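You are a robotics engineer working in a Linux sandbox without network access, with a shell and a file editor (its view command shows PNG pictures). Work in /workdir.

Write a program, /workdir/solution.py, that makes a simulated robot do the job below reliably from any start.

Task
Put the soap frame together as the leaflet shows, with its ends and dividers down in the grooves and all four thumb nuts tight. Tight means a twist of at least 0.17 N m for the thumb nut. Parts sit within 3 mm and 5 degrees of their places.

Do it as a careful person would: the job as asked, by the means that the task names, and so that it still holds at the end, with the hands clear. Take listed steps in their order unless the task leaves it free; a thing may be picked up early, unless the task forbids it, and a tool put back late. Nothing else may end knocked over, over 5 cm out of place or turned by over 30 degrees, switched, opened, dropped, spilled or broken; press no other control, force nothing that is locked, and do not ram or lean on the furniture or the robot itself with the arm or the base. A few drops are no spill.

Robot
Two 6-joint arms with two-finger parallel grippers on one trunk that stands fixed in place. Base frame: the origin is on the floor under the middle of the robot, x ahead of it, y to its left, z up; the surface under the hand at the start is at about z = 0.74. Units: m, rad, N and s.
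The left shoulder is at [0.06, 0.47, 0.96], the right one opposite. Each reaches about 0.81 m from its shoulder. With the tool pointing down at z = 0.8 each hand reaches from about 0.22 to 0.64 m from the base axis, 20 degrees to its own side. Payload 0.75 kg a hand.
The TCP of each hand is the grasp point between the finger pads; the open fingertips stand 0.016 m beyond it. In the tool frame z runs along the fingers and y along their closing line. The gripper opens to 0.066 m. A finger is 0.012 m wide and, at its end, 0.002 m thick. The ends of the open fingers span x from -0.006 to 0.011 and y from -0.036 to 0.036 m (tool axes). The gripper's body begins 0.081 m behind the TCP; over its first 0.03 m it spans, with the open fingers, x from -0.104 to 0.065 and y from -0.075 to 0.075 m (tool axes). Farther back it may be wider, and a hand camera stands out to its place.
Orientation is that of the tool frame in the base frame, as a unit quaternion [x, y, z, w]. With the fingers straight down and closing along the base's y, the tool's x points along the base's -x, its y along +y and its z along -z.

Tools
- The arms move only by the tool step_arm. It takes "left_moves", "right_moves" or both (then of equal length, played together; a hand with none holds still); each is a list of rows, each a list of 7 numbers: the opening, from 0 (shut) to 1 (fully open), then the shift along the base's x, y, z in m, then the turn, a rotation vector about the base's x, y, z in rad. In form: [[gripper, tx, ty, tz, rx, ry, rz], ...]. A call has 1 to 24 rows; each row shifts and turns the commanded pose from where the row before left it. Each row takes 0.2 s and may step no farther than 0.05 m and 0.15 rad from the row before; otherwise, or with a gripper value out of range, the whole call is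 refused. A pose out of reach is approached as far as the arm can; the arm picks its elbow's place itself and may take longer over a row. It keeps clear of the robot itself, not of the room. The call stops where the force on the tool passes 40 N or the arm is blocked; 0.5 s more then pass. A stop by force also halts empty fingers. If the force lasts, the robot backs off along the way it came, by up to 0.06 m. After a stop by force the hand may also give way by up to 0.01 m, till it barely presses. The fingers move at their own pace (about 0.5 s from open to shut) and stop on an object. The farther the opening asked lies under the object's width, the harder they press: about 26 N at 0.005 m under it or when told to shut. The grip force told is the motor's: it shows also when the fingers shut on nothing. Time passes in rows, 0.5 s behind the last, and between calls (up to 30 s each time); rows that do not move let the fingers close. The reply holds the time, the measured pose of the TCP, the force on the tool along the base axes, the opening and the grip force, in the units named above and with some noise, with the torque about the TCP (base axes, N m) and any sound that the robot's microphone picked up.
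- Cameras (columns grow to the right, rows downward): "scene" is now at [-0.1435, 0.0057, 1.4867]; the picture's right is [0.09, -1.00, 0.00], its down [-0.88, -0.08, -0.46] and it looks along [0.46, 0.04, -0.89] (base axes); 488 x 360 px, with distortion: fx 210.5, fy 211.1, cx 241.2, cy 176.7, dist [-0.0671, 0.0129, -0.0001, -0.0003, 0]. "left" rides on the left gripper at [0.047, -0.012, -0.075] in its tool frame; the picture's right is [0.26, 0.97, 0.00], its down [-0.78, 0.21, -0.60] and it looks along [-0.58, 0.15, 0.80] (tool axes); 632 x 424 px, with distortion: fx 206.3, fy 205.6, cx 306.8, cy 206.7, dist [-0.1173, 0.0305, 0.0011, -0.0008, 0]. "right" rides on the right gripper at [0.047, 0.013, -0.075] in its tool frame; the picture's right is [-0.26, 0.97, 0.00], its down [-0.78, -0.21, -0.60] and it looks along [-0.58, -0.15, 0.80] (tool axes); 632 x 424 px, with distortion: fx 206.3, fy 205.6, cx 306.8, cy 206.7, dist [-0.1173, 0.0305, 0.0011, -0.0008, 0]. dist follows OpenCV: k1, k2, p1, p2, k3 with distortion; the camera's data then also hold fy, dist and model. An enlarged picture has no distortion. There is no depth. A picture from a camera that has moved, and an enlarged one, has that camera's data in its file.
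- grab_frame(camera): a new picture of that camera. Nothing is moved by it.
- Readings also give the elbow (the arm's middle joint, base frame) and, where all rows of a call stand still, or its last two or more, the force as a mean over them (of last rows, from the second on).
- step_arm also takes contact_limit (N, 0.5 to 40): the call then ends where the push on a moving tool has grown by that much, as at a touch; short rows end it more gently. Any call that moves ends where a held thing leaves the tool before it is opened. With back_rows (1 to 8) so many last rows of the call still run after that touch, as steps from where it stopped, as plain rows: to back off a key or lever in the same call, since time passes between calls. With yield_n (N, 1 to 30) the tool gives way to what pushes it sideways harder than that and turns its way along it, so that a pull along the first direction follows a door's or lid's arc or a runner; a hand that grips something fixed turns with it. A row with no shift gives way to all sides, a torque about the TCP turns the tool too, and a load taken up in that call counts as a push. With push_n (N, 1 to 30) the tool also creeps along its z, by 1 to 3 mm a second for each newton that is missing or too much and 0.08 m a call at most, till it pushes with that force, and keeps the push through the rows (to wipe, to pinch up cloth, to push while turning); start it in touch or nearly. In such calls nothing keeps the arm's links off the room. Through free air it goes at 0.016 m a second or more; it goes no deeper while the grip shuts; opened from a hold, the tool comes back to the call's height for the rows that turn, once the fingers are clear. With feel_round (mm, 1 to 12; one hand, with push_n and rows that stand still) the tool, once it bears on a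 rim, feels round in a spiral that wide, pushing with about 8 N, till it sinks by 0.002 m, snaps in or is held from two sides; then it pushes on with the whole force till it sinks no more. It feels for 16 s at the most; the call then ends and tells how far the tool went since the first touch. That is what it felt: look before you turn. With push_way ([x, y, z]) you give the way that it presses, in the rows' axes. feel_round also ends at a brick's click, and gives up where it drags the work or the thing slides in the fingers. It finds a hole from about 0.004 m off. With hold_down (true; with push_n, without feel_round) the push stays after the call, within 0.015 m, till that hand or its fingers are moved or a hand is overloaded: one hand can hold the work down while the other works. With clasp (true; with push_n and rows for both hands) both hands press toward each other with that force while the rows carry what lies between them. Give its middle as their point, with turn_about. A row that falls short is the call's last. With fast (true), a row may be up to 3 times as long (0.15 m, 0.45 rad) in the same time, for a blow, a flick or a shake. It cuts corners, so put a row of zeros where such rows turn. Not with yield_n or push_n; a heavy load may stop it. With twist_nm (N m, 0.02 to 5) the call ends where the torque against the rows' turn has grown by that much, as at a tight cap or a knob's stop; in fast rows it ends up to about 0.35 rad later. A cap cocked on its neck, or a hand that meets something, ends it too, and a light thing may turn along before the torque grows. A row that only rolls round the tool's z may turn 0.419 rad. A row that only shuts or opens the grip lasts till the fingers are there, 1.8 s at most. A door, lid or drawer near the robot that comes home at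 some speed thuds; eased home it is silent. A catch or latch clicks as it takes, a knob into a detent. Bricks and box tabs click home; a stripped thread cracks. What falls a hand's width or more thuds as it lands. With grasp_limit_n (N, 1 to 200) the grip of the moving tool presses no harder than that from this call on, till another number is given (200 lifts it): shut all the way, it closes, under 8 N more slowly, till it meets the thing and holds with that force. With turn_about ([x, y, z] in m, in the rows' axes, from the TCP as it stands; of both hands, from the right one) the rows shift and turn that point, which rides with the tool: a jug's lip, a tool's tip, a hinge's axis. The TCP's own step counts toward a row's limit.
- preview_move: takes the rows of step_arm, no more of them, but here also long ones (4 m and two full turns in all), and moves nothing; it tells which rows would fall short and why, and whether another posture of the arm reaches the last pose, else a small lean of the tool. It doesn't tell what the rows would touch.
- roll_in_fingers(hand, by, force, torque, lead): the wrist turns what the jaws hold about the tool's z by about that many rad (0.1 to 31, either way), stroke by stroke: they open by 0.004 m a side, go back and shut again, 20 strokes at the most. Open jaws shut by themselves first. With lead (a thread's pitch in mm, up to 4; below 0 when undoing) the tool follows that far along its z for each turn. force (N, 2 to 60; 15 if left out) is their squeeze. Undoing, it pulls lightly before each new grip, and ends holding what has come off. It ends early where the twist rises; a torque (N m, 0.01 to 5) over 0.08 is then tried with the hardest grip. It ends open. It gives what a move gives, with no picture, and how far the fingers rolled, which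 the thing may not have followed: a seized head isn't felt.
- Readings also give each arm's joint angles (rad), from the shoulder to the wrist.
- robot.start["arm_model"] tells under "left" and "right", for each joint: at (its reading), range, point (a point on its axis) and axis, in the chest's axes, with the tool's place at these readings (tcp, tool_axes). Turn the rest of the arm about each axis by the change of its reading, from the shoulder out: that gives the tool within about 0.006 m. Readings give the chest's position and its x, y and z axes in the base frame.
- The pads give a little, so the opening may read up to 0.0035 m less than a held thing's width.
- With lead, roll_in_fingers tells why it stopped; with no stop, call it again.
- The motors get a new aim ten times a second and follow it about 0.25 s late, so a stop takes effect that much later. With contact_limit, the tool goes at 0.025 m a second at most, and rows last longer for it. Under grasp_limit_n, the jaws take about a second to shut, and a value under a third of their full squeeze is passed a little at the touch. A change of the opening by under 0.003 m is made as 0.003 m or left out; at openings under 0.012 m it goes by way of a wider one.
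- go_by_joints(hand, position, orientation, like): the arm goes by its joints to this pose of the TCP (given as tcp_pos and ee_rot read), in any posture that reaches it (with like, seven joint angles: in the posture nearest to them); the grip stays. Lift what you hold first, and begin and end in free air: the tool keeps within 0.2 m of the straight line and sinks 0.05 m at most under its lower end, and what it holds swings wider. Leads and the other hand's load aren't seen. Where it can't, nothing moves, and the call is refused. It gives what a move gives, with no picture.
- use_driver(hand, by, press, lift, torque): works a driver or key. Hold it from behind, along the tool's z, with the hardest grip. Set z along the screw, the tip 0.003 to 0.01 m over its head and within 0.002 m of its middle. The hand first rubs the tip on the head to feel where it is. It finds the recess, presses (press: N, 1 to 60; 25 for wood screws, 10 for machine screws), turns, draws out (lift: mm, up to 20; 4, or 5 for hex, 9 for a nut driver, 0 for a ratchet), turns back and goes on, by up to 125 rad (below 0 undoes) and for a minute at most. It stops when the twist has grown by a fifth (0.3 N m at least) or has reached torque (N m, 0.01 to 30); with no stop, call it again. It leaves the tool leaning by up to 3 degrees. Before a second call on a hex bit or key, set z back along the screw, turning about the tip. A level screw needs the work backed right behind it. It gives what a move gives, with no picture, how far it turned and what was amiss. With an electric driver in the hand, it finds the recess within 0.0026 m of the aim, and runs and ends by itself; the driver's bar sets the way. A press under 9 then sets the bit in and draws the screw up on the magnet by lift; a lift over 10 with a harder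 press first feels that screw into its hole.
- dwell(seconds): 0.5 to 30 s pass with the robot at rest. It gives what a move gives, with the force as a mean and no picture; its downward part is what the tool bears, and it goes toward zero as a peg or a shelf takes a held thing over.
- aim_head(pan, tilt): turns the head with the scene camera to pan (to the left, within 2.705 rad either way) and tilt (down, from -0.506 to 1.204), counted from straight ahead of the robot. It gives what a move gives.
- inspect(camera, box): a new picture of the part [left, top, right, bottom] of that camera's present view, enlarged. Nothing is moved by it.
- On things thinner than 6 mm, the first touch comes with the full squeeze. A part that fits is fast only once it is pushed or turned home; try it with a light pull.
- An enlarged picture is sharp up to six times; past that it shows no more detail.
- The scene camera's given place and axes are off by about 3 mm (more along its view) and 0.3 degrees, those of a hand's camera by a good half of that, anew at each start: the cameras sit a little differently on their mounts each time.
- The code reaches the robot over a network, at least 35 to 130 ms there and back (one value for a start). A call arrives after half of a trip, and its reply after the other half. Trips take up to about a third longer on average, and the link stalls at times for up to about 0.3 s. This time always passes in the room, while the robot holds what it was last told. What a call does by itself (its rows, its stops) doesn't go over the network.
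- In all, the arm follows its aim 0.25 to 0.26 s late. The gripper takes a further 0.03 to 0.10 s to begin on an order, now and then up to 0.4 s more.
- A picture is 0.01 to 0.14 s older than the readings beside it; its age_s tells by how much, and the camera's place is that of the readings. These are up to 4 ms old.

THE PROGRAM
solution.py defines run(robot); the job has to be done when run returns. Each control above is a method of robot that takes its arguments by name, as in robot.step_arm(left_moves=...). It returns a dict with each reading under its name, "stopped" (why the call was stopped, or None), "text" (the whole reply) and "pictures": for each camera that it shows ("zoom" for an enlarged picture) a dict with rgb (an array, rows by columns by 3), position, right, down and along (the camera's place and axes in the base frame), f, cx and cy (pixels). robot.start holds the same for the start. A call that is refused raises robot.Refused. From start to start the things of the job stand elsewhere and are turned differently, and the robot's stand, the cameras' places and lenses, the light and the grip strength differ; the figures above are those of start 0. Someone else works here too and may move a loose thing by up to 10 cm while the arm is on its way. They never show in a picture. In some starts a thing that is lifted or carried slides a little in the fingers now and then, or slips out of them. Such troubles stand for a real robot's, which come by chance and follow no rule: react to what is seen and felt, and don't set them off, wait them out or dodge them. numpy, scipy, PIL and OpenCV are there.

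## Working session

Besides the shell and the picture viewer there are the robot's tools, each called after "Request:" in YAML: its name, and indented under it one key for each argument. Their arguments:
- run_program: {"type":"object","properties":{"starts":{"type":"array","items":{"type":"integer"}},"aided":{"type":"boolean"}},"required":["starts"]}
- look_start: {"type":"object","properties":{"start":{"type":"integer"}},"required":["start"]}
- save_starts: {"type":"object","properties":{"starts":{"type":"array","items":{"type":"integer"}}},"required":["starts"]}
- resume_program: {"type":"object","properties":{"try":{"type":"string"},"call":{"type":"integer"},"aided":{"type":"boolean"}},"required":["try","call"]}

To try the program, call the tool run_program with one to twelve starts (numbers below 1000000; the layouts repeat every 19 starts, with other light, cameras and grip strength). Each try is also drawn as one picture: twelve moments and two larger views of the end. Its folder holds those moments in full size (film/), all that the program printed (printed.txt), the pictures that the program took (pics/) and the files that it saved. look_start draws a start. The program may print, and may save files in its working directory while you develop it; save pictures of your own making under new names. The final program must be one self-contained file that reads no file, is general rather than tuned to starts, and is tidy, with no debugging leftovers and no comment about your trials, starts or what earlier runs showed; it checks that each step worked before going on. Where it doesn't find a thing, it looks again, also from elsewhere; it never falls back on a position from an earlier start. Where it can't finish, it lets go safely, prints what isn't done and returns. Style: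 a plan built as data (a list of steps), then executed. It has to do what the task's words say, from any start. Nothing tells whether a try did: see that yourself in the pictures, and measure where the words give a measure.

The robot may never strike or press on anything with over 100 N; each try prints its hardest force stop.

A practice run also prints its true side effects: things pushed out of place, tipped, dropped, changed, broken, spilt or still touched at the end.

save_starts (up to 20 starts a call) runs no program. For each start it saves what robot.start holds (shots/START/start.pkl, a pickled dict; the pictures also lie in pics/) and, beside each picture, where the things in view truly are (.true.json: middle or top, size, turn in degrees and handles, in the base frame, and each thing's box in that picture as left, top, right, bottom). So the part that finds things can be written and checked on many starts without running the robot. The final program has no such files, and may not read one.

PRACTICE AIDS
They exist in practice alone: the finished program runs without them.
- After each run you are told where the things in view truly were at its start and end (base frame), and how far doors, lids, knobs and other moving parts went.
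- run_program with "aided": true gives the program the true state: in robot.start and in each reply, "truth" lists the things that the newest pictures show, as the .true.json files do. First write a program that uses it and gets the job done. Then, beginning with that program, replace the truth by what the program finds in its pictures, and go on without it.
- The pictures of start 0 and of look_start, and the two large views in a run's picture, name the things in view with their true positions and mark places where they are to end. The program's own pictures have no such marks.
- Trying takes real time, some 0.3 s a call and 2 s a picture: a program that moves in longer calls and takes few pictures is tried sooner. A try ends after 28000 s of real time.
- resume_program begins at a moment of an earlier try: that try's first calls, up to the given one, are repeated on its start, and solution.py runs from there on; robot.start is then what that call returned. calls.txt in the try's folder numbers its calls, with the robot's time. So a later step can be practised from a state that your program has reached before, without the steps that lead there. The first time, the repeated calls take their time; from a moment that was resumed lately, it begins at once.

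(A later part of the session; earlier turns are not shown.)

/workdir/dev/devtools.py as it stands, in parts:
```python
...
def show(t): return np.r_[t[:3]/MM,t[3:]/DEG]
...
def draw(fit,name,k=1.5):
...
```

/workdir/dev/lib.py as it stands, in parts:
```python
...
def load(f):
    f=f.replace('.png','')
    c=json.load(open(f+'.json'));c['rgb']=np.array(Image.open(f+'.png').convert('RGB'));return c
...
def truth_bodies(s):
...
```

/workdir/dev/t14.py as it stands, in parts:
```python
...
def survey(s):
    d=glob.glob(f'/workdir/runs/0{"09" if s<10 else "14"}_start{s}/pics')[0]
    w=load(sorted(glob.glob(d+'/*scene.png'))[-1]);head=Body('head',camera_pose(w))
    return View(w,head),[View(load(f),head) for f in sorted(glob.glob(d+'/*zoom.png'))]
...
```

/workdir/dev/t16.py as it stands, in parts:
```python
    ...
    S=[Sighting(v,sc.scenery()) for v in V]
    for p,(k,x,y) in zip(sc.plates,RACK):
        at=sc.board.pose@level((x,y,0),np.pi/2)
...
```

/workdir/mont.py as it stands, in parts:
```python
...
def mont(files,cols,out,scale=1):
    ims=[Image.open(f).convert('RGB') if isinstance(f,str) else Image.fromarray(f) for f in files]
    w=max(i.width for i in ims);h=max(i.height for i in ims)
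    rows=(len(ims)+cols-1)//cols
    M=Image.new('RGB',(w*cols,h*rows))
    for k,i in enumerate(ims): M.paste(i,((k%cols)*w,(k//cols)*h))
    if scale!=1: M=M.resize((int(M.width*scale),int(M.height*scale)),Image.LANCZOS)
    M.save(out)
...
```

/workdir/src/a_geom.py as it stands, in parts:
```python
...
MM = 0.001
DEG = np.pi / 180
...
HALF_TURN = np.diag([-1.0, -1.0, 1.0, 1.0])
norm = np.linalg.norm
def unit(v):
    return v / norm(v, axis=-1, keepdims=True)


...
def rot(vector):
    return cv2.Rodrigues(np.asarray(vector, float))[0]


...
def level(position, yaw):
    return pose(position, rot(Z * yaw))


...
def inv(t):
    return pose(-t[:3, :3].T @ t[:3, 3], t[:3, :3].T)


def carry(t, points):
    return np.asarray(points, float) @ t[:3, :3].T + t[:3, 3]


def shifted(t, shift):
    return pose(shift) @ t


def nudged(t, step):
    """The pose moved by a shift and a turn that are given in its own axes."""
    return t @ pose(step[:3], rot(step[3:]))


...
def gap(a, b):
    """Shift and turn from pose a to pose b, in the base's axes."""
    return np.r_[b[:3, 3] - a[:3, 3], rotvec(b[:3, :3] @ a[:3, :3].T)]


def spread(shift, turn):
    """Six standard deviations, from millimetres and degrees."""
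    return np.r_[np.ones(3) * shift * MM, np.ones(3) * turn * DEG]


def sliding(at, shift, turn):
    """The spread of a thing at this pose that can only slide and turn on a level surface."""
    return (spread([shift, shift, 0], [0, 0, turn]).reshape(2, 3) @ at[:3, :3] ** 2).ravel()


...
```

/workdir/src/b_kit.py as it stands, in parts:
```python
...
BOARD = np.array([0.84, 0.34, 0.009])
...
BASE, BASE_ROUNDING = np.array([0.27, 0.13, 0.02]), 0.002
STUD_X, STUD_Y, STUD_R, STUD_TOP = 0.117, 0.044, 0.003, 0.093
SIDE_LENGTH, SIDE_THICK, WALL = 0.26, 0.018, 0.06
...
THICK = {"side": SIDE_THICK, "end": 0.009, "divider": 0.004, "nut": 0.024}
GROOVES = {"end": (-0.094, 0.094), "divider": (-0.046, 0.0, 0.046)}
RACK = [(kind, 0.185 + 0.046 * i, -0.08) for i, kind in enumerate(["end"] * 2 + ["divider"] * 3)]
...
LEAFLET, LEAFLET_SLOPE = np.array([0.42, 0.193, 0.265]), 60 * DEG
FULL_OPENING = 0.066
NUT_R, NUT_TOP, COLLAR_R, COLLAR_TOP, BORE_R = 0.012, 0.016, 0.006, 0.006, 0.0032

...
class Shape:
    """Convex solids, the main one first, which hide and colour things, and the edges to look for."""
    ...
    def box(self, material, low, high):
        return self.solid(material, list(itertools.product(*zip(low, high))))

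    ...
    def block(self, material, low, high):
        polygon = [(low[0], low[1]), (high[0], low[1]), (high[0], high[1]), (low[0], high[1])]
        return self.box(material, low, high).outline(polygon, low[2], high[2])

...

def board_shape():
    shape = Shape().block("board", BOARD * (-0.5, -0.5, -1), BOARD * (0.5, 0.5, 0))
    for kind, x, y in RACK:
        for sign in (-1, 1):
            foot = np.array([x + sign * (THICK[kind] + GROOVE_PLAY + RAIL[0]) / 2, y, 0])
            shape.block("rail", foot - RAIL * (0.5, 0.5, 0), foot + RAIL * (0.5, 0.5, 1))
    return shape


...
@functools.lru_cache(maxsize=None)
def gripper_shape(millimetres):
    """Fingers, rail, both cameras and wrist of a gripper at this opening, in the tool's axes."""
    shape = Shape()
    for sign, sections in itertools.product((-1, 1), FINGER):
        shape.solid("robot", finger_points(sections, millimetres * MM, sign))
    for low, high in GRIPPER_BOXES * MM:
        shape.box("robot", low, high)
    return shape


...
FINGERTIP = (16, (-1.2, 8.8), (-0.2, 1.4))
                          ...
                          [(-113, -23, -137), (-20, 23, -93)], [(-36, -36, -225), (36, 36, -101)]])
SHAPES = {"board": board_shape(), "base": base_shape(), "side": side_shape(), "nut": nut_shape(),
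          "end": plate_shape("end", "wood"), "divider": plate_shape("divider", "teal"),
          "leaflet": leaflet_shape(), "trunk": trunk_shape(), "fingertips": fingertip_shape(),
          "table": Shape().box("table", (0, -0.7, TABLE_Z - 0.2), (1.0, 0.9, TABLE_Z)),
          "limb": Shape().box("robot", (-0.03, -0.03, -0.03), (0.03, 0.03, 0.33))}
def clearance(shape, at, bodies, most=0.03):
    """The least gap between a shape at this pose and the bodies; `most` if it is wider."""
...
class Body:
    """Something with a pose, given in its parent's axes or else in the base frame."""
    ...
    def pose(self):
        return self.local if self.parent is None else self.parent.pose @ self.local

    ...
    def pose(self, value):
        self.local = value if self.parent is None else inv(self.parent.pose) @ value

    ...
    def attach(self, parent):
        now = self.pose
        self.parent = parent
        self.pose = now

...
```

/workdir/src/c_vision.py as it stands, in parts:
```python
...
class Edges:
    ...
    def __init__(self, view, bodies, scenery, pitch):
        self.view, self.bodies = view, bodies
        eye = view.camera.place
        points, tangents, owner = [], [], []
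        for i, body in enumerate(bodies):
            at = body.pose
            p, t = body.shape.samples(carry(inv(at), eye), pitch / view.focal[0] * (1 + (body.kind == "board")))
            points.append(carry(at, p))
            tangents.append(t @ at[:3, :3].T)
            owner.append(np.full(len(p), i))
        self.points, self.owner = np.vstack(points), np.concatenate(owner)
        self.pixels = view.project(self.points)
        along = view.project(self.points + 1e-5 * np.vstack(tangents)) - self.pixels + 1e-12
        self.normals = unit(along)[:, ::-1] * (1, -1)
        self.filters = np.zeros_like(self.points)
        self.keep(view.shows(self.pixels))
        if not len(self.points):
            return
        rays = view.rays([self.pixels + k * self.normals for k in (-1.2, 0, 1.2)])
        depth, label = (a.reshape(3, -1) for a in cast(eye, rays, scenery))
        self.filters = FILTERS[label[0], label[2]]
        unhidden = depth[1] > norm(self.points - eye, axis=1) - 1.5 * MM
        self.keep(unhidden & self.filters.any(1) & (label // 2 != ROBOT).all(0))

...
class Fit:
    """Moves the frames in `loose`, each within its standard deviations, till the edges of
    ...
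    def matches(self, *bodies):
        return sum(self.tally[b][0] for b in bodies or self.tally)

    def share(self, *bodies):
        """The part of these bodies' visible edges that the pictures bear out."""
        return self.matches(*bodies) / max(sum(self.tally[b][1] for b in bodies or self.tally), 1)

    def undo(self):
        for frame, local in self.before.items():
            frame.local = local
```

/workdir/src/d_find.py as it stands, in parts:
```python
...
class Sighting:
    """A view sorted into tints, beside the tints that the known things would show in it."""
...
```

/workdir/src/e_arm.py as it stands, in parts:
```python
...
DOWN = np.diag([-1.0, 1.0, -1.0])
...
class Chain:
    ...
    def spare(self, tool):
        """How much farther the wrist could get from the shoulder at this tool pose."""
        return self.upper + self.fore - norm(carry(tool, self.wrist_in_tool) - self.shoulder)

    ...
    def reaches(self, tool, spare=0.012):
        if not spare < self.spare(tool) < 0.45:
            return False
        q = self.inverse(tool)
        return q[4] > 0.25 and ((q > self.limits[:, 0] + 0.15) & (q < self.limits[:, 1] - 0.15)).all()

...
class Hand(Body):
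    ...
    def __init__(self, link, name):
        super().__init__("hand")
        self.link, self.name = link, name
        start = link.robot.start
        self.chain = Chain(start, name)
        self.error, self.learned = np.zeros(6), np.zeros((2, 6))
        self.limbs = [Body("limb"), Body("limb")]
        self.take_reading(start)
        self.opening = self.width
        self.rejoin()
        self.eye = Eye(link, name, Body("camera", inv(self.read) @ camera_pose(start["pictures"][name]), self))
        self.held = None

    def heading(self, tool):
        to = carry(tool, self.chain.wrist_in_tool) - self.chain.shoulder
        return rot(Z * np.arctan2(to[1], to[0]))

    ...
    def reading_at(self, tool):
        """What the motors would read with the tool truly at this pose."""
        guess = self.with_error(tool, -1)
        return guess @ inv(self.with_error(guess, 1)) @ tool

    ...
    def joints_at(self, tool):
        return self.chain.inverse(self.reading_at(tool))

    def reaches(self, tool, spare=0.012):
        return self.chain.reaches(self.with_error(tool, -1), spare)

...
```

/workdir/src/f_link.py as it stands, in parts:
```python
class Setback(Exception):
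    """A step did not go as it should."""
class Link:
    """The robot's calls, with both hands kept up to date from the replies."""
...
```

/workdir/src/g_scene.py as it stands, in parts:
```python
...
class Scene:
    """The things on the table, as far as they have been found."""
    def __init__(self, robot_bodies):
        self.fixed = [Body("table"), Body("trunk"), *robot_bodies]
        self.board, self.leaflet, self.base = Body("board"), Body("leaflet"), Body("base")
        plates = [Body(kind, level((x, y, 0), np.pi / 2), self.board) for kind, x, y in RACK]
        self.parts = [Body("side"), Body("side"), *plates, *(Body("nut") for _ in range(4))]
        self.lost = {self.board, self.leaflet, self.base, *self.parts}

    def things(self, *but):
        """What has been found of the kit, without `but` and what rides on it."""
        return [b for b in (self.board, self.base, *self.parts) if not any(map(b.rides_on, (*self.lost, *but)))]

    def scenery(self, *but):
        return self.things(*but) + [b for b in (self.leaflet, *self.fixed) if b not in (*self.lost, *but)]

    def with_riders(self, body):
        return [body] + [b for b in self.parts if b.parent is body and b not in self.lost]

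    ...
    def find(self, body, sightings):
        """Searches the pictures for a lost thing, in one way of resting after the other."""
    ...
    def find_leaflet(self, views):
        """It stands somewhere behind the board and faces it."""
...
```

```bash
cd /workdir && sed -i 's/sc.plates/sc.parts[2:7]/' dev/t16.py && export OMP_NUM_THREADS=1 OPENBLAS_NUM_THREADS=1; (python3 dev/t16.py 0 1 2 3 4 5 6 7 8 > /tmp/a.txt & python3 dev/t16.py 9 10 11 12 13 14 15 16 17 18 > /tmp/b.txt; wait; cat /tmp/a.txt /tmp/b.txt)
```

```text
0 bo78 ba97 si100 si97 en96 en98 di99 di100 di100 nu97 nu97 nu96 nu100 lf0.81 [-7.  3. -0.] 8s
1 bo66 ba97 si99 si99 en99 en100 di100 di100 di100 nu99 nu95 nu89 nu81[!2mm 0 t49] lf0.85 [810.  99. -83.] 14s
2 bo71 ba96 si100 si100 en100 en100 di99 di100 di100 nu100 nu95 nu95 nu94 lf0.81 [758. 178. -99.] 9s
3 bo71 ba94 si98 si99 en100 en100 di100 di100 di100 nu100 nu97 nu96 nu88[!1mm 0 t45] lf0.92 [ 17. -97.  -0.] 9s
4 bo71 ba95 si100 si99 en100 en100 di100 di100 di100 nu100 nu97 nu97 nu99 lf0.81 [-14.  -5.   0.] 9s
5 board:LOST base:LOST si91[!224mm 0 t0] si84[!225mm 0 t0] en88[!206mm 2 t173] en85[!224mm -0 t0] di84[!223mm 0 t0] di81[!222mm 0 t0] di93[!222mm -0 t176] nu92[!224mm 0 t0] nu97[!223mm 0 t0] nu89[!223mm 0 t0] nu96[!223mm 0 t55] lf0.00 [-698.  114.  160.] 28s
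6 bo72 ba94 si99 si96 en99 en99 di100 di100 di100 nu100 nu100 nu96 nu92 lf0.85 [743.  86. -85.] 9s
7 bo68 ba92 si100 si100 en99 en99 di98 di100 di100 nu98 nu98 nu96 nu99 lf0.97 [  -4. -102.   -0.] 9s
8 bo69 ba97 si100 si100 en98 en99 di100 di100 di100 nu97 nu95 nu96 nu97 lf0.92 [722. 103. -85.] 8s
9 bo76 ba85 si100 si100 en100 en100 di100 di100 di98 nu99 nu98 nu95 nu93 lf0.85 [744.   2. -97.] 8s
10 bo65 ba93 si100 si100 en100 en100 di100 di100 di100 nu96 nu98[!9mm 0 t0] nu97 nu86 lf0.91 [ 0. -1.  0.] 8s
11 bo68 ba96 si96 si100 en100 en100 di100 di100 di100 nu100 nu100 nu95 nu100 lf0.88 [750.  83. -97.] 8s
12 bo74 ba92 si98 si89 en96 en95 di100 di100 di100 nu95 nu93 nu97 nu95 lf0.80 [741. 209. -86.] 8s
13 bo77 ba96 si100 si100 en98 en100 di100 di100 di100 nu100 nu100 nu98 nu97 lf0.83 [755. 128. -90.] 9s
14 bo76 ba95 si100 si100 en100 en100 di100 di100 di100 nu100 nu100 nu97 nu94 lf0.87 [754.  60. -94.] 9s
15 bo63 ba98 si97 si100 en100 en99 di100 di100 di100 nu100 nu100 nu99 nu97 lf0.90 [750.  15. -91.] 9s
16 bo78 ba95 si100 si100 en96 en99 di98 di99 di100 nu98 nu96 nu95 nu98 lf0.84 [-13. -93.   0.] 9s
17 board:LOST base:LOST si83[!18mm 0 t1] si97[!9mm 180 t179] en72[!18mm -0 t179] en74[!415mm -51 t90] di96[!14mm -0 t0] di87[!14mm -0 t0] di96[!13mm 0 t0] nu95[!11mm -0 t0] nu92[!10mm 0 t0] nu94[!12mm -0 t0] nu92[!12mm -0 t0] lf0.00 [ 86. 304. 110.] 24s
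18 bo75 ba97 si99 si100 en100 en100 di100 di100 di100 nu100 nu97 nu99 nu100 lf0.82 [757. -37. -94.] 9s
```

```bash
cd /workdir && cat > dev/t17.py <<'EOF'
__name__='x';exec(open('/workdir/dev/t14.py').read())
for s in (5,):
    w,V=survey(s);sc=Scene([]);T=truth_bodies(s)
    Fit(V,T,T+sc.fixed,{w.camera:spread(4,.4)})
    b=[t for t in T if t.kind=='board'][0]
    f=Fit(V,[b],[b]+sc.fixed,{b:sliding(b.pose,3,1)});print(f.share())
    mont(draw(f,1.25),3,'pics/m1.png')
EOF
python3 dev/t17.py
```

```text
0.7101200686106347
```

View /workdir/pics/m1.png

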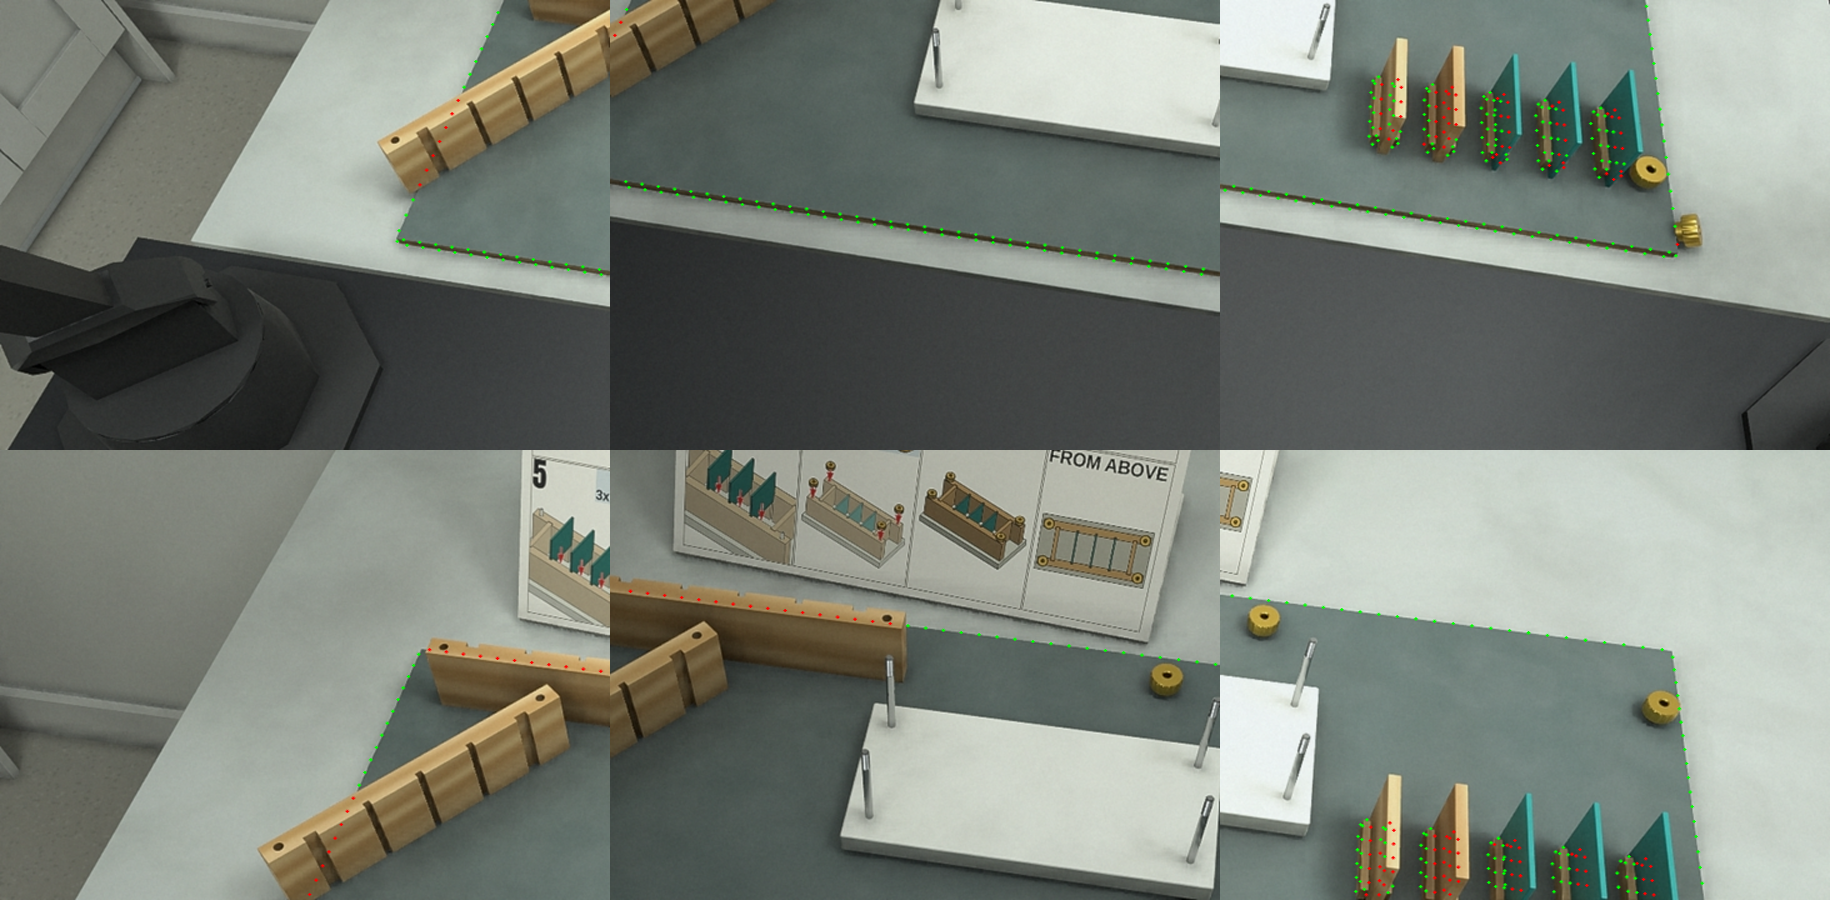

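```bash
cd /workdir && python3 - <<'EOF'
s=open('src/b_kit.py').read()
s=s.replace('''def board_shape():
    shape = Shape().block("board", BOARD * (-0.5, -0.5, -1), BOARD * (0.5, 0.5, 0))
''','''def rack_shape():
    shape = Shape()
''')
s=s.replace('''def gripper_shape(millimetres):
    """Fingers, rail, both cameras and wrist of a gripper at this opening, in the tool's axes."""''','''def gripper_shape(millimetres, margin=0.0):
    """Fingers, rail, both cameras and wrist of a gripper at this opening, in the tool's axes."""''')
s=s.replace('''        shape.box("robot", low, high)
    return shape''','''        shape.box("robot", low - margin, high + margin)
    return shape''')
s=s.replace('''SHAPES = {"board": board_shape(), "base"''','''SHAPES = {"board": Shape().block("board", BOARD * (-0.5, -0.5, -1), BOARD * (0.5, 0.5, 0)),
          "rack": rack_shape(), "base"''')
open('src/b_kit.py','w').write(s)
s=open('src/c_vision.py').read()
s=s.replace('(1 + (body.kind == "board"))','(1 + (body.kind in ("board", "rack")))')
open('src/c_vision.py','w').write(s)
s=open('src/g_scene.py').read()
s=s.replace('''        plates = [Body(kind, level((x, y, 0), np.pi / 2), self.board) for kind, x, y in RACK]
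        self.parts = [Body("side"), Body("side"), *plates, *(Body("nut") for _ in range(4))]
        self.lost = {self.board, self.leaflet, self.base, *self.parts}
''','''        self.parts = [Body(kind, level((x, y, 0), np.pi / 2), self.board) for kind, x, y in RACK]
        self.parts += [Body(kind) for kind in 2 * ["side"] + 4 * ["nut"]]
        self.kit = [self.board, Body("rack", parent=self.board), self.base, *self.parts]
        self.lost = {b for b in (self.leaflet, *self.kit) if b.parent is None}
''')
s=s.replace("for b in (self.board, self.base, *self.parts) if not any","for b in self.kit if not any")
s=s.replace("[b for b in self.parts if b.parent is body","[b for b in self.kit if b.parent is body")
s=s.rstrip()+'''

    def find_furniture(self, views):
        """Finds the board, and levels the camera by it."""
        self.find(self.board, [Sighting(view, self.scenery()) for view in views])
        if self.board in self.lost:
            raise Setback("the work board is not to be seen")
        loose = {self.board: sliding(self.board.pose, 8, 1), views[0].camera: spread(4, 0.3)}
        Fit(views, self.things(), self.scenery(), loose)

    def update(self, views):
        """Confirms each loose thing where it was last seen, and searches for the others."""
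        loose = [b for b in (self.base, *self.parts) if b.parent in (None, self.board)]
        for body in (b for b in loose if b not in self.lost):
            fit = Fit(views, self.with_riders(body), self.scenery(), {body: sliding(body.pose, 3, 1.5)})
            if fit.share() < 0.65 and fit.count() > 8:
                fit.undo()
                body.attach(None)
                self.lost.add(body)
        sightings = [Sighting(view, self.scenery()) for view in views] if self.lost else []
        for body in (b for b in loose if b in self.lost):
            self.find(body, sightings)


'''
open('src/g_scene.py','w').write(s)
s=open('src/c_vision.py').read()
s=s.replace('''        return self.matches(*bodies) / max(sum(self.tally[b][1] for b in bodies or self.tally), 1)''','''        return self.matches(*bodies) / max(self.count(*bodies), 1)''')
s=s.replace('''    def share(self''','''    def count(self, *bodies):
        return sum(self.tally[b][1] for b in bodies or self.tally)

    def share(self''')
open('src/c_vision.py','w').write(s)
s=open('src/e_arm.py').read()
s=s.replace('''        self.held = None
''','''        self.pads, self.held = Body("pads", pose(PAD), self), None
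        self.rest = pose(self.chain.shoulder * (1, 1.28, 1) + (0.19, 0, 0.09), DOWN)

    def take(self, part):
        """Notes that the fingers have shut on the part, which centres it between them."""
        self.pads.local, self.held = pose(PAD), part
        part.attach(self.pads)
        part.local = shifted(part.local, -Y * carry(part.local, part.shape.middle)[1])

    def drop(self, onto=None):
        """Notes that the part has left the fingers."""
        self.held.attach(onto)
        self.held = None

    @property
    def grasp(self):
        """The tool's pose in the axes of what it holds."""
        return inv(self.held.pose) @ self.pose
''')
open('src/e_arm.py','w').write(s)
s=open('src/b_kit.py').read()
s=s.replace("FULL_OPENING = 0.066\n","FULL_OPENING, PAD = 0.066, np.array([0.0035, 0, 0.008])\n")
open('src/b_kit.py','w').write(s)
EOF
cat > src/h_routes.py <<'EOF'
# ---------------------------------------------------------------- choosing grasps and routes

Choice = collections.namedtuple("Choice", "cost action arguments")
NO_WAY = Choice(np.inf, None, ())
DETOUR = 6.0

# Turns after which a part still stands the same way, and those that stand it on its head.
ALIKE = {"side": [np.eye(4)], "end": [np.eye(4), HALF_TURN], "divider": [np.eye(4), HALF_TURN],
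         "nut": [level((0, 0, 0), yaw * DEG) for yaw in range(0, 360, 15)]}
UPENDED = pose(Z * WALL, DOWN)


def cheapest(choices):
    return min(choices, key=lambda choice: choice.cost, default=NO_WAY)


@functools.lru_cache(maxsize=None)
def grasps_of(kind):
    """Tool poses in the part's axes: by its faces from above, and by its edges if it lies flat."""
    if kind == "nut":
        return [pose(Z * 0.0115, DOWN @ rot(Y * tilt * DEG)) @ pose(-PAD - Z * 0.002) for tilt in range(-90, 91, 10)]
    places = (0, -0.023, 0.023, -0.07, 0.07) if kind == "side" else (0, -0.011, 0.011, -0.024, 0.024)
    grasps = [pose((x, 0, WALL - 0.012), DOWN @ rot(Y * tilt * DEG)) @ pose(-PAD)
              for x in places for tilt in (0, -12, 12, -24, 24, -35, 35, -45, 45)]
    tips = pose((-PAD[0], 0, min(THICK[kind] / 2 - MM, 4 * MM) - FINGERTIP[0] * MM))
    grasps += [pose((x, 0, WALL / 2), rot(X * sign * np.pi / 2) @ rot(Y * tilt * DEG)) @ tips
               for x in (0, -0.023, 0.023) for sign in (-1, 1) for tilt in (0, -20, 20)]
    return grasps + [HALF_TURN @ grasp for grasp in grasps if kind == "side"]


def span(kind, grasp):
    """The part's width between the fingers."""
    return THICK[kind] if abs(grasp[2, 1]) < 0.7 else SHAPES[kind].high[2]


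def opening_for(kind, grasp):
    return min(span(kind, grasp) + 0.022, FULL_OPENING)


def roomy_gripper(opening):
    return gripper_shape(round(opening / MM), 0.006)


def stance_cost(hand, tool, opening, obstacles, lift=0.04):
    """How awkward it is for the hand to work at this pose and to rise from it."""
    top = shifted(tool, Z * lift)
    if not (hand.reaches(top, 0.004) and hand.reaches(tool)):
        return np.inf
    gripper, ground = roomy_gripper(opening), [b for b in obstacles if b.kind in ("board", "table")]
    room = clearance(gripper, tool, [b for b in obstacles if b not in ground], 0.02)
    if room < MM or clearance(gripper, tool, ground, MM) < MM / 2:
        return np.inf
    q = hand.joints_at(tool)
    terms = (np.arccos(np.clip(-tool[2, 2], -1, 1)) / 0.55, 0.008 / room, 0.03 / hand.chain.spare(hand.reading_at(tool)),
             0.3 / (np.pi - abs(q[5])), 0.5 / q[4], q[3] / 1.2)
    return sum(term ** 2 for term in terms)


class Router:
    """Chooses how a part gets to a seat: straight, from hand to hand, or by way of the board."""

    def __init__(self, hands, scene, seat):
        self.hands, self.scene, self.seat, self.kind = hands, scene, seat, seat.kind
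        self.obstacles = scene.scenery(*(body for hand in hands for body in (hand, *hand.limbs)))
        self.tables = {}

    def other(self, hand):
        return self.hands[hand is self.hands[0]]

    def stance(self, hand, at, grasp, lift=0.04, but=None):
        lever = abs(carry(grasp, PAD)[0]) / (0.02 if self.kind == "side" else 0.04)
        obstacles = [b for b in self.obstacles if b is not but]
        return lever ** 2 + stance_cost(hand, at @ grasp, opening_for(self.kind, grasp), obstacles, lift)

    def seating(self, hand, grasp):
        return cheapest(Choice(self.stance(hand, self.seat.pose @ turn, grasp, self.seat.entry + 0.025),
                               "insert", (hand, self.seat, turn)) for turn in ALIKE[self.kind])

    def meeting(self, grasps):
        """A pose of the part in the air at which both hands can have their grasps on it."""
        left, right = (grasps[hand] for hand in self.hands)
        gripper = Body("gripper", right)
        gripper.shape = roomy_gripper(opening_for(self.kind, right))
        if not -0.9 < left[:3, 2] @ right[:3, 2] < 0.75:
            return None
        if clearance(roomy_gripper(opening_for(self.kind, left)), left, [gripper], 0.012) < 0.012:
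            return None
        up, leftward = unit(-left[:3, 2] - right[:3, 2]), unit(right[:3, 2] - left[:3, 2])
        between = pose((left[:3, 3] + right[:3, 3]) / 2, np.c_[np.cross(leftward, up), leftward, up])
        for roll, yaw, height in itertools.product((0, -30, 30, -60, 60, -90), (0, -25, 25), (0.95, 1.03)):
            at = pose((0.36, 0, height), rot(Z * yaw * DEG) @ rot(Y * roll * DEG)) @ inv(between)
            if all(hand.reaches(at @ grasps[hand] @ pose(-Z * back), 0.03) for hand in self.hands for back in (0, 0.07)):
                shapes = [(SHAPES[self.kind], at)] + [(gripper.shape, at @ grasp) for grasp in (left, right)]
                if all(clearance(*placed, self.obstacles) > 0.025 for placed in shapes):
                    return at
        return None

    def passing(self, hand, grasp, passes):
        taker = self.other(hand)
        for cost, onward in self.table(taker, passes - 1):
            for turn in ALIKE[self.kind]:
                at = self.meeting({hand: grasp, taker: turn @ onward})
                if at is not None:
                    return Choice(DETOUR + cost, "hand_over", (hand, taker, turn @ onward, at))
        return NO_WAY

    @functools.cached_property
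    def spots(self):
        """Free places on the board, well apart, that both arms get to most easily."""
        grid = itertools.product(np.arange(-0.39, 0.4, 0.015), np.arange(-0.145, 0.15, 0.015), [0])
        points, chosen = carry(self.scene.board.pose, list(grid)), []
        others = [b for b in self.obstacles if b.kind not in ("board", "table")]
        for point in sorted(points, key=lambda p: max(norm(p - hand.chain.shoulder) for hand in self.hands)):
            if len(chosen) < 3 and point[0] > 0.28 and all(norm(point - c) > 0.06 for c in chosen):
                if clearance(SHAPES["nut"], pose(point), others) > 0.024:
                    chosen.append(point)
        return chosen

    def setting_down(self, hand, grasp):
        """Stands a nut where either hand can take it anew; from a lean it rights itself."""
        options = []
        for rank, spot in enumerate(self.spots):
            for lean, turn in itertools.product((0, -15, 15), ALIKE["nut"][::2]):
                at = pose(spot + Z * COLLAR_R * abs(np.sin(lean * DEG))) @ turn @ pose(rotation=rot(Y * lean * DEG))
                options.append(Choice(2 * DETOUR + 2 * rank + abs(lean) / 2 + self.stance(hand, at, grasp), "set_down", (hand, at)))
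        return cheapest(options)

    def onward(self, hand, grasp, passes):
        """The best next action for a hand that holds the part so."""
        best = self.seating(hand, grasp)
        if passes and best.cost > DETOUR:
            best = cheapest([best, self.setting_down(hand, grasp) if self.kind == "nut" else self.passing(hand, grasp, passes)])
        return best

    def table(self, hand, passes):
        """The grasps from which this hand gets the part to the seat, cheapest first."""
        if (hand, passes) not in self.tables:
            rows = [(self.onward(hand, grasp, passes).cost, grasp) for grasp in grasps_of(self.kind)]
            self.tables[hand, passes] = sorted((row for row in rows if row[0] < np.inf), key=lambda row: row[0])
        return self.tables[hand, passes]

    def fetching(self, parts):
        """The best way to pick up one of these parts."""
        picks = []
        for part, hand, grasp in itertools.product(parts, self.hands, grasps_of(self.kind)):
            turns = ALIKE[self.kind]
            if self.kind != "nut" and part.pose[2, 2] < 0.7:
                turns = turns + [UPENDED @ turn for turn in turns]
            picks.append(cheapest(Choice(self.stance(hand, part.pose @ turn, grasp, but=part), "pick", (hand, part, turn, grasp))
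                                  for turn in turns))
        picks, best = sorted(picks, key=lambda pick: pick.cost), NO_WAY
        for passes in range(3):
            for cost, action, (hand, part, turn, grasp) in (pick for pick in picks if pick.cost < np.inf):
                if cost + passes * (DETOUR + 1) < best.cost and (passes < 2 or best is NO_WAY):
                    best = cheapest([best, Choice(cost + self.onward(hand, grasp, passes).cost, action, (hand, part, turn, grasp))])
        return best

    def next_action(self):
        for hand in (h for h in self.hands if h.held):
            best = self.onward(hand, hand.grasp, 1)
            return best if best.cost < np.inf else self.onward(hand, hand.grasp, 2)
        return self.fetching([b for b in self.scene.things(self.scene.base) if b.kind == self.kind])


class Seat(Body):
    """Where on the base a part belongs, and the height above it at which the part enters."""

    def __init__(self, kind, x, y, yaw, base):
        height = BASE[2] + WALL * (kind == "nut")
        super().__init__(kind, level((x, y, height), yaw * DEG), base)
        self.entry = WALL if kind in GROOVES else STUD_TOP - height
        self.part = None


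EOF
cat > dev/t18.py <<'EOF'
__name__='x';exec(open('/workdir/dev/t14.py').read())
class FR:
    def __init__(s,k): s.start=pickle.load(open(f'/workdir/shots/{k}/start.pkl','rb'))
def world(s):
    import os
    fn=f'/tmp/w{s}.pkl'
    link=Link(FR(s))
    if os.path.exists(fn):
        sc=Scene([])
        for b,p in zip((sc.leaflet,*sc.kit),pickle.load(open(fn,'rb'))): b.local=p
        sc.lost=set();return link,sc
    w,V=survey(s);sc=Scene([]);sc.find_furniture(V);print('board',round(sc.dev.share,2),end=' ');sc.find_leaflet(V[3:]);sc.update(V)
    print('lost',[b.kind for b in sc.lost])
    pickle.dump([b.local for b in (sc.leaflet,*sc.kit)],open(fn,'wb'))
    return link,sc
def gs(g): return f"({carry(g,PAD)[0]/MM:.0f},{np.arctan2(g[2,0],-g[2,2])/DEG:.0f})"
if len(sys.argv)>1:
  for s in map(int,sys.argv[1:]):
    link,sc=world(s);H=link.hands
    seats=[Seat('side',0,-STUD_Y,0,sc.base),Seat('side',0,STUD_Y,180,sc.base)]+[Seat(k,x,0,90,sc.base) for k in GROOVES for x in GROOVES[k]]+[Seat('nut',x,y,0,sc.base) for x in(-STUD_X,STUD_X) for y in(-STUD_Y,STUD_Y)]
    out=[];t0=time.time()
    for seat in seats:
        o=seat.kind[0]+':'
        for i in range(8):
            c=Router(H,sc,seat).next_action()
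            if c.cost==np.inf:
                o+='NOWAY'
                for h in H:
                    if h.held: h.drop()
                break
            a=c.arguments;h=a[0]
            if c.action=='pick':
                a[1].pose=a[1].pose@a[2];h.pose=a[1].pose@a[3];h.take(a[1]);o+=f"{c.cost:.0f}{h.name[0].upper()}{gs(a[3])}"
            if c.action=='hand_over':
                p=h.held;h.drop();a[1].pose=p.pose@a[2];a[1].take(p);o+='>'+gs(a[2])
            if c.action=='set_down':
                p=h.held;h.drop();p.pose=pose(a[1][:3,3]);o+='_'
            if c.action=='insert':
                p=h.held;h.drop(sc.base);p.pose=seat.pose;break
        out.append(o)
    print(s,' '.join(out),'%.0fs'%(time.time()-t0),flush=True)
EOF
export OMP_NUM_THREADS=1 OPENBLAS_NUM_THREADS=1; (timeout 500 python3 dev/t18.py 0 1 2  > /tmp/a.txt 2>&1 & timeout 500 python3 dev/t18.py 5 8 17 > /tmp/b.txt 2>&1; wait; cat /tmp/a.txt /tmp/b.txt)
```

```text
board 0.93 lost []
0 s:1L(0,0) s:1L(0,0) e:2L(0,0) e:4L(0,12) d:8R(0,-35) d:22R(-24,-45)>(11,24) d:24R(-24,-45)>(11,24) n:2L(0,10) n:14R(0,0)_2L(0,0) n:12R(1,40) n:15R(-1,-20)_3L(0,10) 18s
board 0.88 lost []
1 s:4L(0,24) s:2L(0,12) e:3R(0,12) e:NOWAY d:4R(0,24) d:23R(-24,-45)>(11,24) d:24R(-24,-45)>(11,24) n:2L(-0,-10) n:4R(1,40) n:10R(-2,-50) n:23R(1,30)_37R(-1,-30)_37R(-1,-30)_37R(-1,-30)_ 11s
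board 0.95 lost []
2 s:1L(0,0) s:1L(0,0) e:3L(0,-12) e:NOWAY d:22R(-24,-45)>(11,24) d:22R(-24,-45)>(11,24) d:23R(-24,-45)>(11,24) n:5R(-1,-30) n:3R(1,20) n:18L(-1,-40) n:19R(-1,-30)_1L(0,0) 11s
board 0.87 lost []
5 s:1L(0,12) s:3L(0,12) e:NOWAY e:2R(0,0) d:22R(-24,-45)>(11,24) d:5R(0,24) d:2R(0,12) n:6R(-1,-40) n:14R(0,0)_1L(0,0) n:7R(-2,-50) n:NOWAY 12s
board 0.94 lost []
8 s:1L(0,0) s:2L(0,0) e:1L(0,0) e:2L(0,-12) d:3R(0,-24) d:4R(0,24) d:7R(0,-35) n:2R(0,0) n:2L(0,0) n:3L(-1,-20) n:14R(-0,-10)_3L(0,0) 12s
board 0.93 lost []
17 s:1L(0,0) s:1L(0,0) e:2L(0,-12) e:4L(-11,24) d:22R(-24,-45)>(11,24) d:23R(-24,-45)>(11,24) d:23R(-24,-45)>(11,24) n:2L(-0,-10) n:14R(-0,-10)_2L(-0,-10) n:14R(-0,-10)_1L(0,0) n:15R(-2,-50) 13s
```

```bash
cd /workdir && python3 - <<'EOF'
s=open('src/h_routes.py').read()
s=s.replace("(0, -0.011, 0.011, -0.024, 0.024)","(0, -0.011, 0.011, -0.026, 0.026)")
s=s.replace("for tilt in (0, -12, 12, -24, 24, -35, 35, -45, 45)]","for tilt in range(-60, 61, 12)]")
s=s.replace("left, [gripper], 0.012) < 0.012","left, [gripper], 0.008) < 0.008")
s=s.replace('''class Router:''','''def upright_over(hand, point):
    """The tool pose that points straight down at the point, with the wrist in the middle of its roll."""
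    tool = pose(point, DOWN)
    return pose(point, hand.heading(tool) @ DOWN)


def can_turn_nut(hand, point, obstacles, spare):
    tool = upright_over(hand, point + Z * NUT_GRIP)
    sweep = (tool @ level((0, 0, 0), roll) for roll in np.arange(-3, 3, 0.5))
    return hand.reaches(tool, spare) and all(clearance(roomy_gripper(0.046), at, obstacles, 0.006) > 0.005 for at in sweep)


def better_place(hands, scene, nut_seats):
    """The least slide of the base after which a hand can turn a nut on each of its studs."""
    base, robot = scene.base, [body for hand in hands for body in (hand, *hand.limbs)]
    around = [b for b in scene.scenery(base, *robot) if b.kind not in ("board", "table")]
    sides = [b for b in scene.with_riders(base) if b.kind == "side"]

    def serves(at, spare):
        return all(any(can_turn_nut(hand, carry(at, seat.local[:3, 3]), around, spare) for hand in hands) for seat in nut_seats)

    if serves(base.pose, 0.016):
        return Choice(0, None, ())
    shifts = np.arange(-0.2, 0.21, 0.02)
    slides = np.array(list(itertools.product(shifts, shifts, [0], [0], [0], np.arange(-60, 61, 10) * DEG)))
    for slide in sorted(slides, key=lambda s: norm(s * (1, 1, 0, 0, 0, 0.15))):
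        goal = nudged(base.pose, slide)
        on_board = (abs(carry(inv(scene.board.pose) @ goal, base.shape.corners))[:, :2] < BOARD[:2] / 2 + 0.01).all()
        way = [nudged(base.pose, slide * share) for share in (1, 0.75, 0.5, 0.25)]
        if not (on_board and serves(goal, 0.03) and all(clearance(base.shape, at, around, 0.01) > 0.004 for at in way)):
            continue
        grips = itertools.product(hands, sides, grasps_of("side"))
        best = cheapest(Choice(sum(stance_cost(hand, at @ side.local @ grasp, 0.04, around) for at in (base.pose, goal)),
                               "slide_base", (hand, side, grasp, goal))
                        for hand, side, grasp in grips if grasp[2, 2] < -0.8 and abs(carry(grasp, PAD)[0]) < MM)
        if best.cost < np.inf:
            return best
    return NO_WAY


class Router:''')
s=s.replace("DETOUR = 6.0\n","DETOUR = 6.0\nNUT_GRIP = 0.023\n")
open('src/h_routes.py','w').write(s)
s=open('dev/t18.py').read()
s=s.replace("        o=seat.kind[0]+':'\n","""        o=seat.kind[0]+':'
        if seat is seats[2]:
            t1=time.time();c=better_place(H,sc,seats[-4:])
            if c.action: out.append(f"DRAG{show(gap(sc.base.pose,c.arguments[3]))[[0,1,5]].round()}{time.time()-t1:.0f}s");sc.base.pose=c.arguments[3]
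            elif c.cost: out.append('NODRAG')
""")
open('dev/t18.py','w').write(s)
EOF
export OMP_NUM_THREADS=1 OPENBLAS_NUM_THREADS=1; (timeout 560 python3 dev/t18.py 0 1 2 3 4 5 6 7 8 9 > /tmp/a.txt 2>&1 & timeout 560 python3 dev/t18.py 10 11 12 13 14 15 16 17 18 > /tmp/b.txt 2>&1; wait; cat /tmp/a.txt /tmp/b.txt)
```

```text
0 s:1L(0,0) s:1L(0,0) DRAG[-23.  68.   0.]1s e:2L(0,0) e:3L(0,12) d:12R(-26,-48)>(0,24) d:12R(-26,-48)>(0,24) d:17R(-26,-48)>(0,24) n:2L(0,10) n:13R(0,0)_1L(0,0) n:13R(0,0)_2L(-0,-10) n:15R(-1,-20)_1L(0,0) 20s
1 s:4L(0,24) s:2L(0,12) NODRAG e:3R(0,12) e:NOWAY d:4R(0,24) d:14R(-26,-48)>(0,24) d:14R(-26,-48)>(0,24) n:2L(-0,-10) n:4R(1,40) n:10R(-2,-50) n:23R(1,30)_37R(-1,-30)_37R(-1,-30)_37R(-1,-30)_ 22s
2 s:1L(0,0) s:1L(0,0) DRAG[-21.  39.   0.]0s e:3L(0,-12) e:13R(-26,-48)>(11,12) d:12R(-26,-48)>(0,24) d:12R(-26,-48)>(0,24) d:13R(-26,-48)>(0,24) n:3L(-1,-20) n:3R(1,20) n:13R(0,0)_1L(0,0) n:16R(-1,-30)_1L(0,0) 13s
board 0.93 lost []
3 s:1L(0,0) s:1L(0,0) e:1L(0,0) e:2L(0,0) d:4L(-11,24) d:13R(-26,-48)>(0,24) d:13R(-26,-48)>(0,24) n:1L(0,0) n:14R(-0,-10)_2L(-0,-10) n:4R(1,40) n:NOWAY 11s
board 0.91 lost []
4 s:1L(0,0) s:1L(0,0) e:2L(0,12) e:16L(-26,-24)>(25,-160)>(0,12) d:12R(-26,-48)>(0,24) d:12R(-26,-48)>(0,24) d:12R(-26,-48)>(0,24) n:1L(0,0) n:3R(-1,-20) n:6L(-1,-40) n:15R(-1,-20)_1L(0,0) 11s
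5 s:1L(0,12) s:3L(0,12) e:13R(-26,-48)>(11,12) e:1R(0,0) d:12R(-26,-48)>(0,24) d:5R(0,24) d:2R(0,12) n:7R(-1,-40) n:14R(0,0)_1L(0,0) n:7R(-2,-50) n:NOWAY 11s
board 0.95 lost []
6 s:1L(0,0) s:1L(0,0) DRAG[-21.  19. -10.]0s e:2L(0,12) e:6L(0,-24) d:12R(-26,-48)>(0,24) d:12R(-26,-48)>(0,24) d:13R(-26,-48)>(11,12) n:1L(0,0) n:3L(1,20) n:6R(1,40) n:12R(-2,-50) 10s
board 0.92 lost []
7 s:1L(0,0) s:2L(0,0) e:1L(0,0) e:2L(0,-12) d:12R(-26,-48)>(0,24) d:12R(-26,-48)>(0,24) d:NOWAY n:2L(0,0) n:2L(-0,-10) n:3R(-1,-20) n:5R(-1,-30) 10s
8 s:1L(0,0) s:2L(0,0) DRAG[-1. 20. 10.]0s e:1L(0,0) e:2L(0,-12) d:4R(0,-24) d:7R(-11,36) d:12R(-26,-48)>(0,24) n:2R(0,10) n:2L(0,0) n:3L(-1,-20) n:14R(-0,-10)_2L(0,0) 13s
board 0.98 lost []
9 s:1L(0,0) s:1L(0,0) DRAG[ -4. 102.  20.]3s e:11R(11,-36) e:11L(11,-36) d:12R(-26,-48)>(0,24) d:12R(-26,-48)>(0,24) d:12R(-26,-48)>(0,24) n:3R(1,20) n:7L(-1,-40) n:14R(-0,-10)_2L(0,10) n:14R(-1,-20)_2L(0,0) 17s
board 0.93 lost []
10 s:1L(0,0) s:4L(0,-12) e:1L(0,0) e:1L(0,0) d:3L(0,12) d:12R(-26,-48)>(0,24) d:12R(-26,-48)>(0,24) n:2L(0,0) n:9L(-0,-10) n:3R(1,20) n:NOWAY 9s
board 0.92 lost []
11 s:1L(0,0) s:1L(0,0) DRAG[-18. -22.   0.]0s e:13R(-26,-48)>(11,12) e:1R(0,0) d:12R(-26,-48)>(0,24) d:4R(0,24) d:2R(0,12) n:3L(1,20) n:19R(1,30)_NOWAY n:1R(0,0) n:2R(-0,-10) 15s
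board 0.94 lost []
12 s:1L(0,0) s:1L(0,0) e:1L(0,0) e:2L(0,0) d:2L(0,12) d:12R(-26,-48)>(0,24) d:13R(-26,-48)>(0,24) n:3L(-1,-20) n:3L(-1,-20) n:14R(1,20)_2L(-0,-10) n:16R(-1,-30)_3L(-0,-10) 10s
board 0.97 lost []
13 s:1L(0,0) s:1L(0,0) DRAG[-10.  39.  10.]0s e:5L(-11,24) e:23R(-26,-48)>(11,12) d:12R(-26,-48)>(0,24) d:12R(-26,-48)>(0,24) d:12R(-26,-48)>(0,24) n:2R(0,10) n:5R(1,30) n:6L(-1,-40) n:15R(-1,-20)_2L(0,0) 11s
board 0.94 lost []
14 s:3L(0,24) s:1L(0,0) DRAG[13. 81. 40.]4s e:2R(0,0) e:14R(-26,-48)>(11,12) d:12R(-26,-60)>(11,0) d:13R(-26,-60)>(11,0) d:13R(-26,-48)>(11,12) n:1R(0,0) n:2R(-0,-10) n:15R(-0,-10)_3L(0,0) n:16R(-0,-10)_2L(0,0) 20s
board 0.86 lost []
15 s:1L(0,0) s:4L(0,24) DRAG[-78.  82. -20.]3s e:13R(-26,-48)>(11,12) e:NOWAY d:12R(-26,-48)>(0,24) d:12R(-26,-48)>(0,24) d:12R(-26,-60)>(0,12) n:2L(-0,-10) n:3L(-1,-20) n:4R(-1,-20) n:4R(1,30) 14s
board 0.95 lost []
16 s:1L(0,0) s:2L(0,0) DRAG[-18.   8. -10.]0s e:2L(0,0) e:3L(0,12) d:13R(-26,-48)>(11,12) d:13R(-26,-48)>(11,12) d:14R(-26,-48)>(11,12) n:2L(-0,-10) n:13R(-0,-10)_2L(0,10) n:4R(-1,-30) n:4R(-1,-30) 12s
17 s:1L(0,0) s:1L(0,0) e:2L(0,-12) e:4L(-11,24) d:13R(-26,-48)>(0,24) d:13R(-26,-48)>(0,24) d:13R(-26,-48)>(0,24) n:2L(-0,-10) n:14R(-0,-10)_2L(-0,-10) n:14R(-0,-10)_1L(0,0) n:15R(-2,-50) 13s
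board 0.98 lost []
18 s:2L(0,-12) s:1L(0,0) DRAG[-11.  79.  20.]2s e:6R(-11,24) e:14R(-26,-48)>(11,12) d:12R(-26,-48)>(0,24) d:12R(-26,-48)>(0,24) d:13R(-26,-60)>(0,12) n:2R(0,10) n:4R(1,20) n:13R(-0,-10)_2L(-0,-10) n:15R(-1,-20)_2L(0,0) 17s
```

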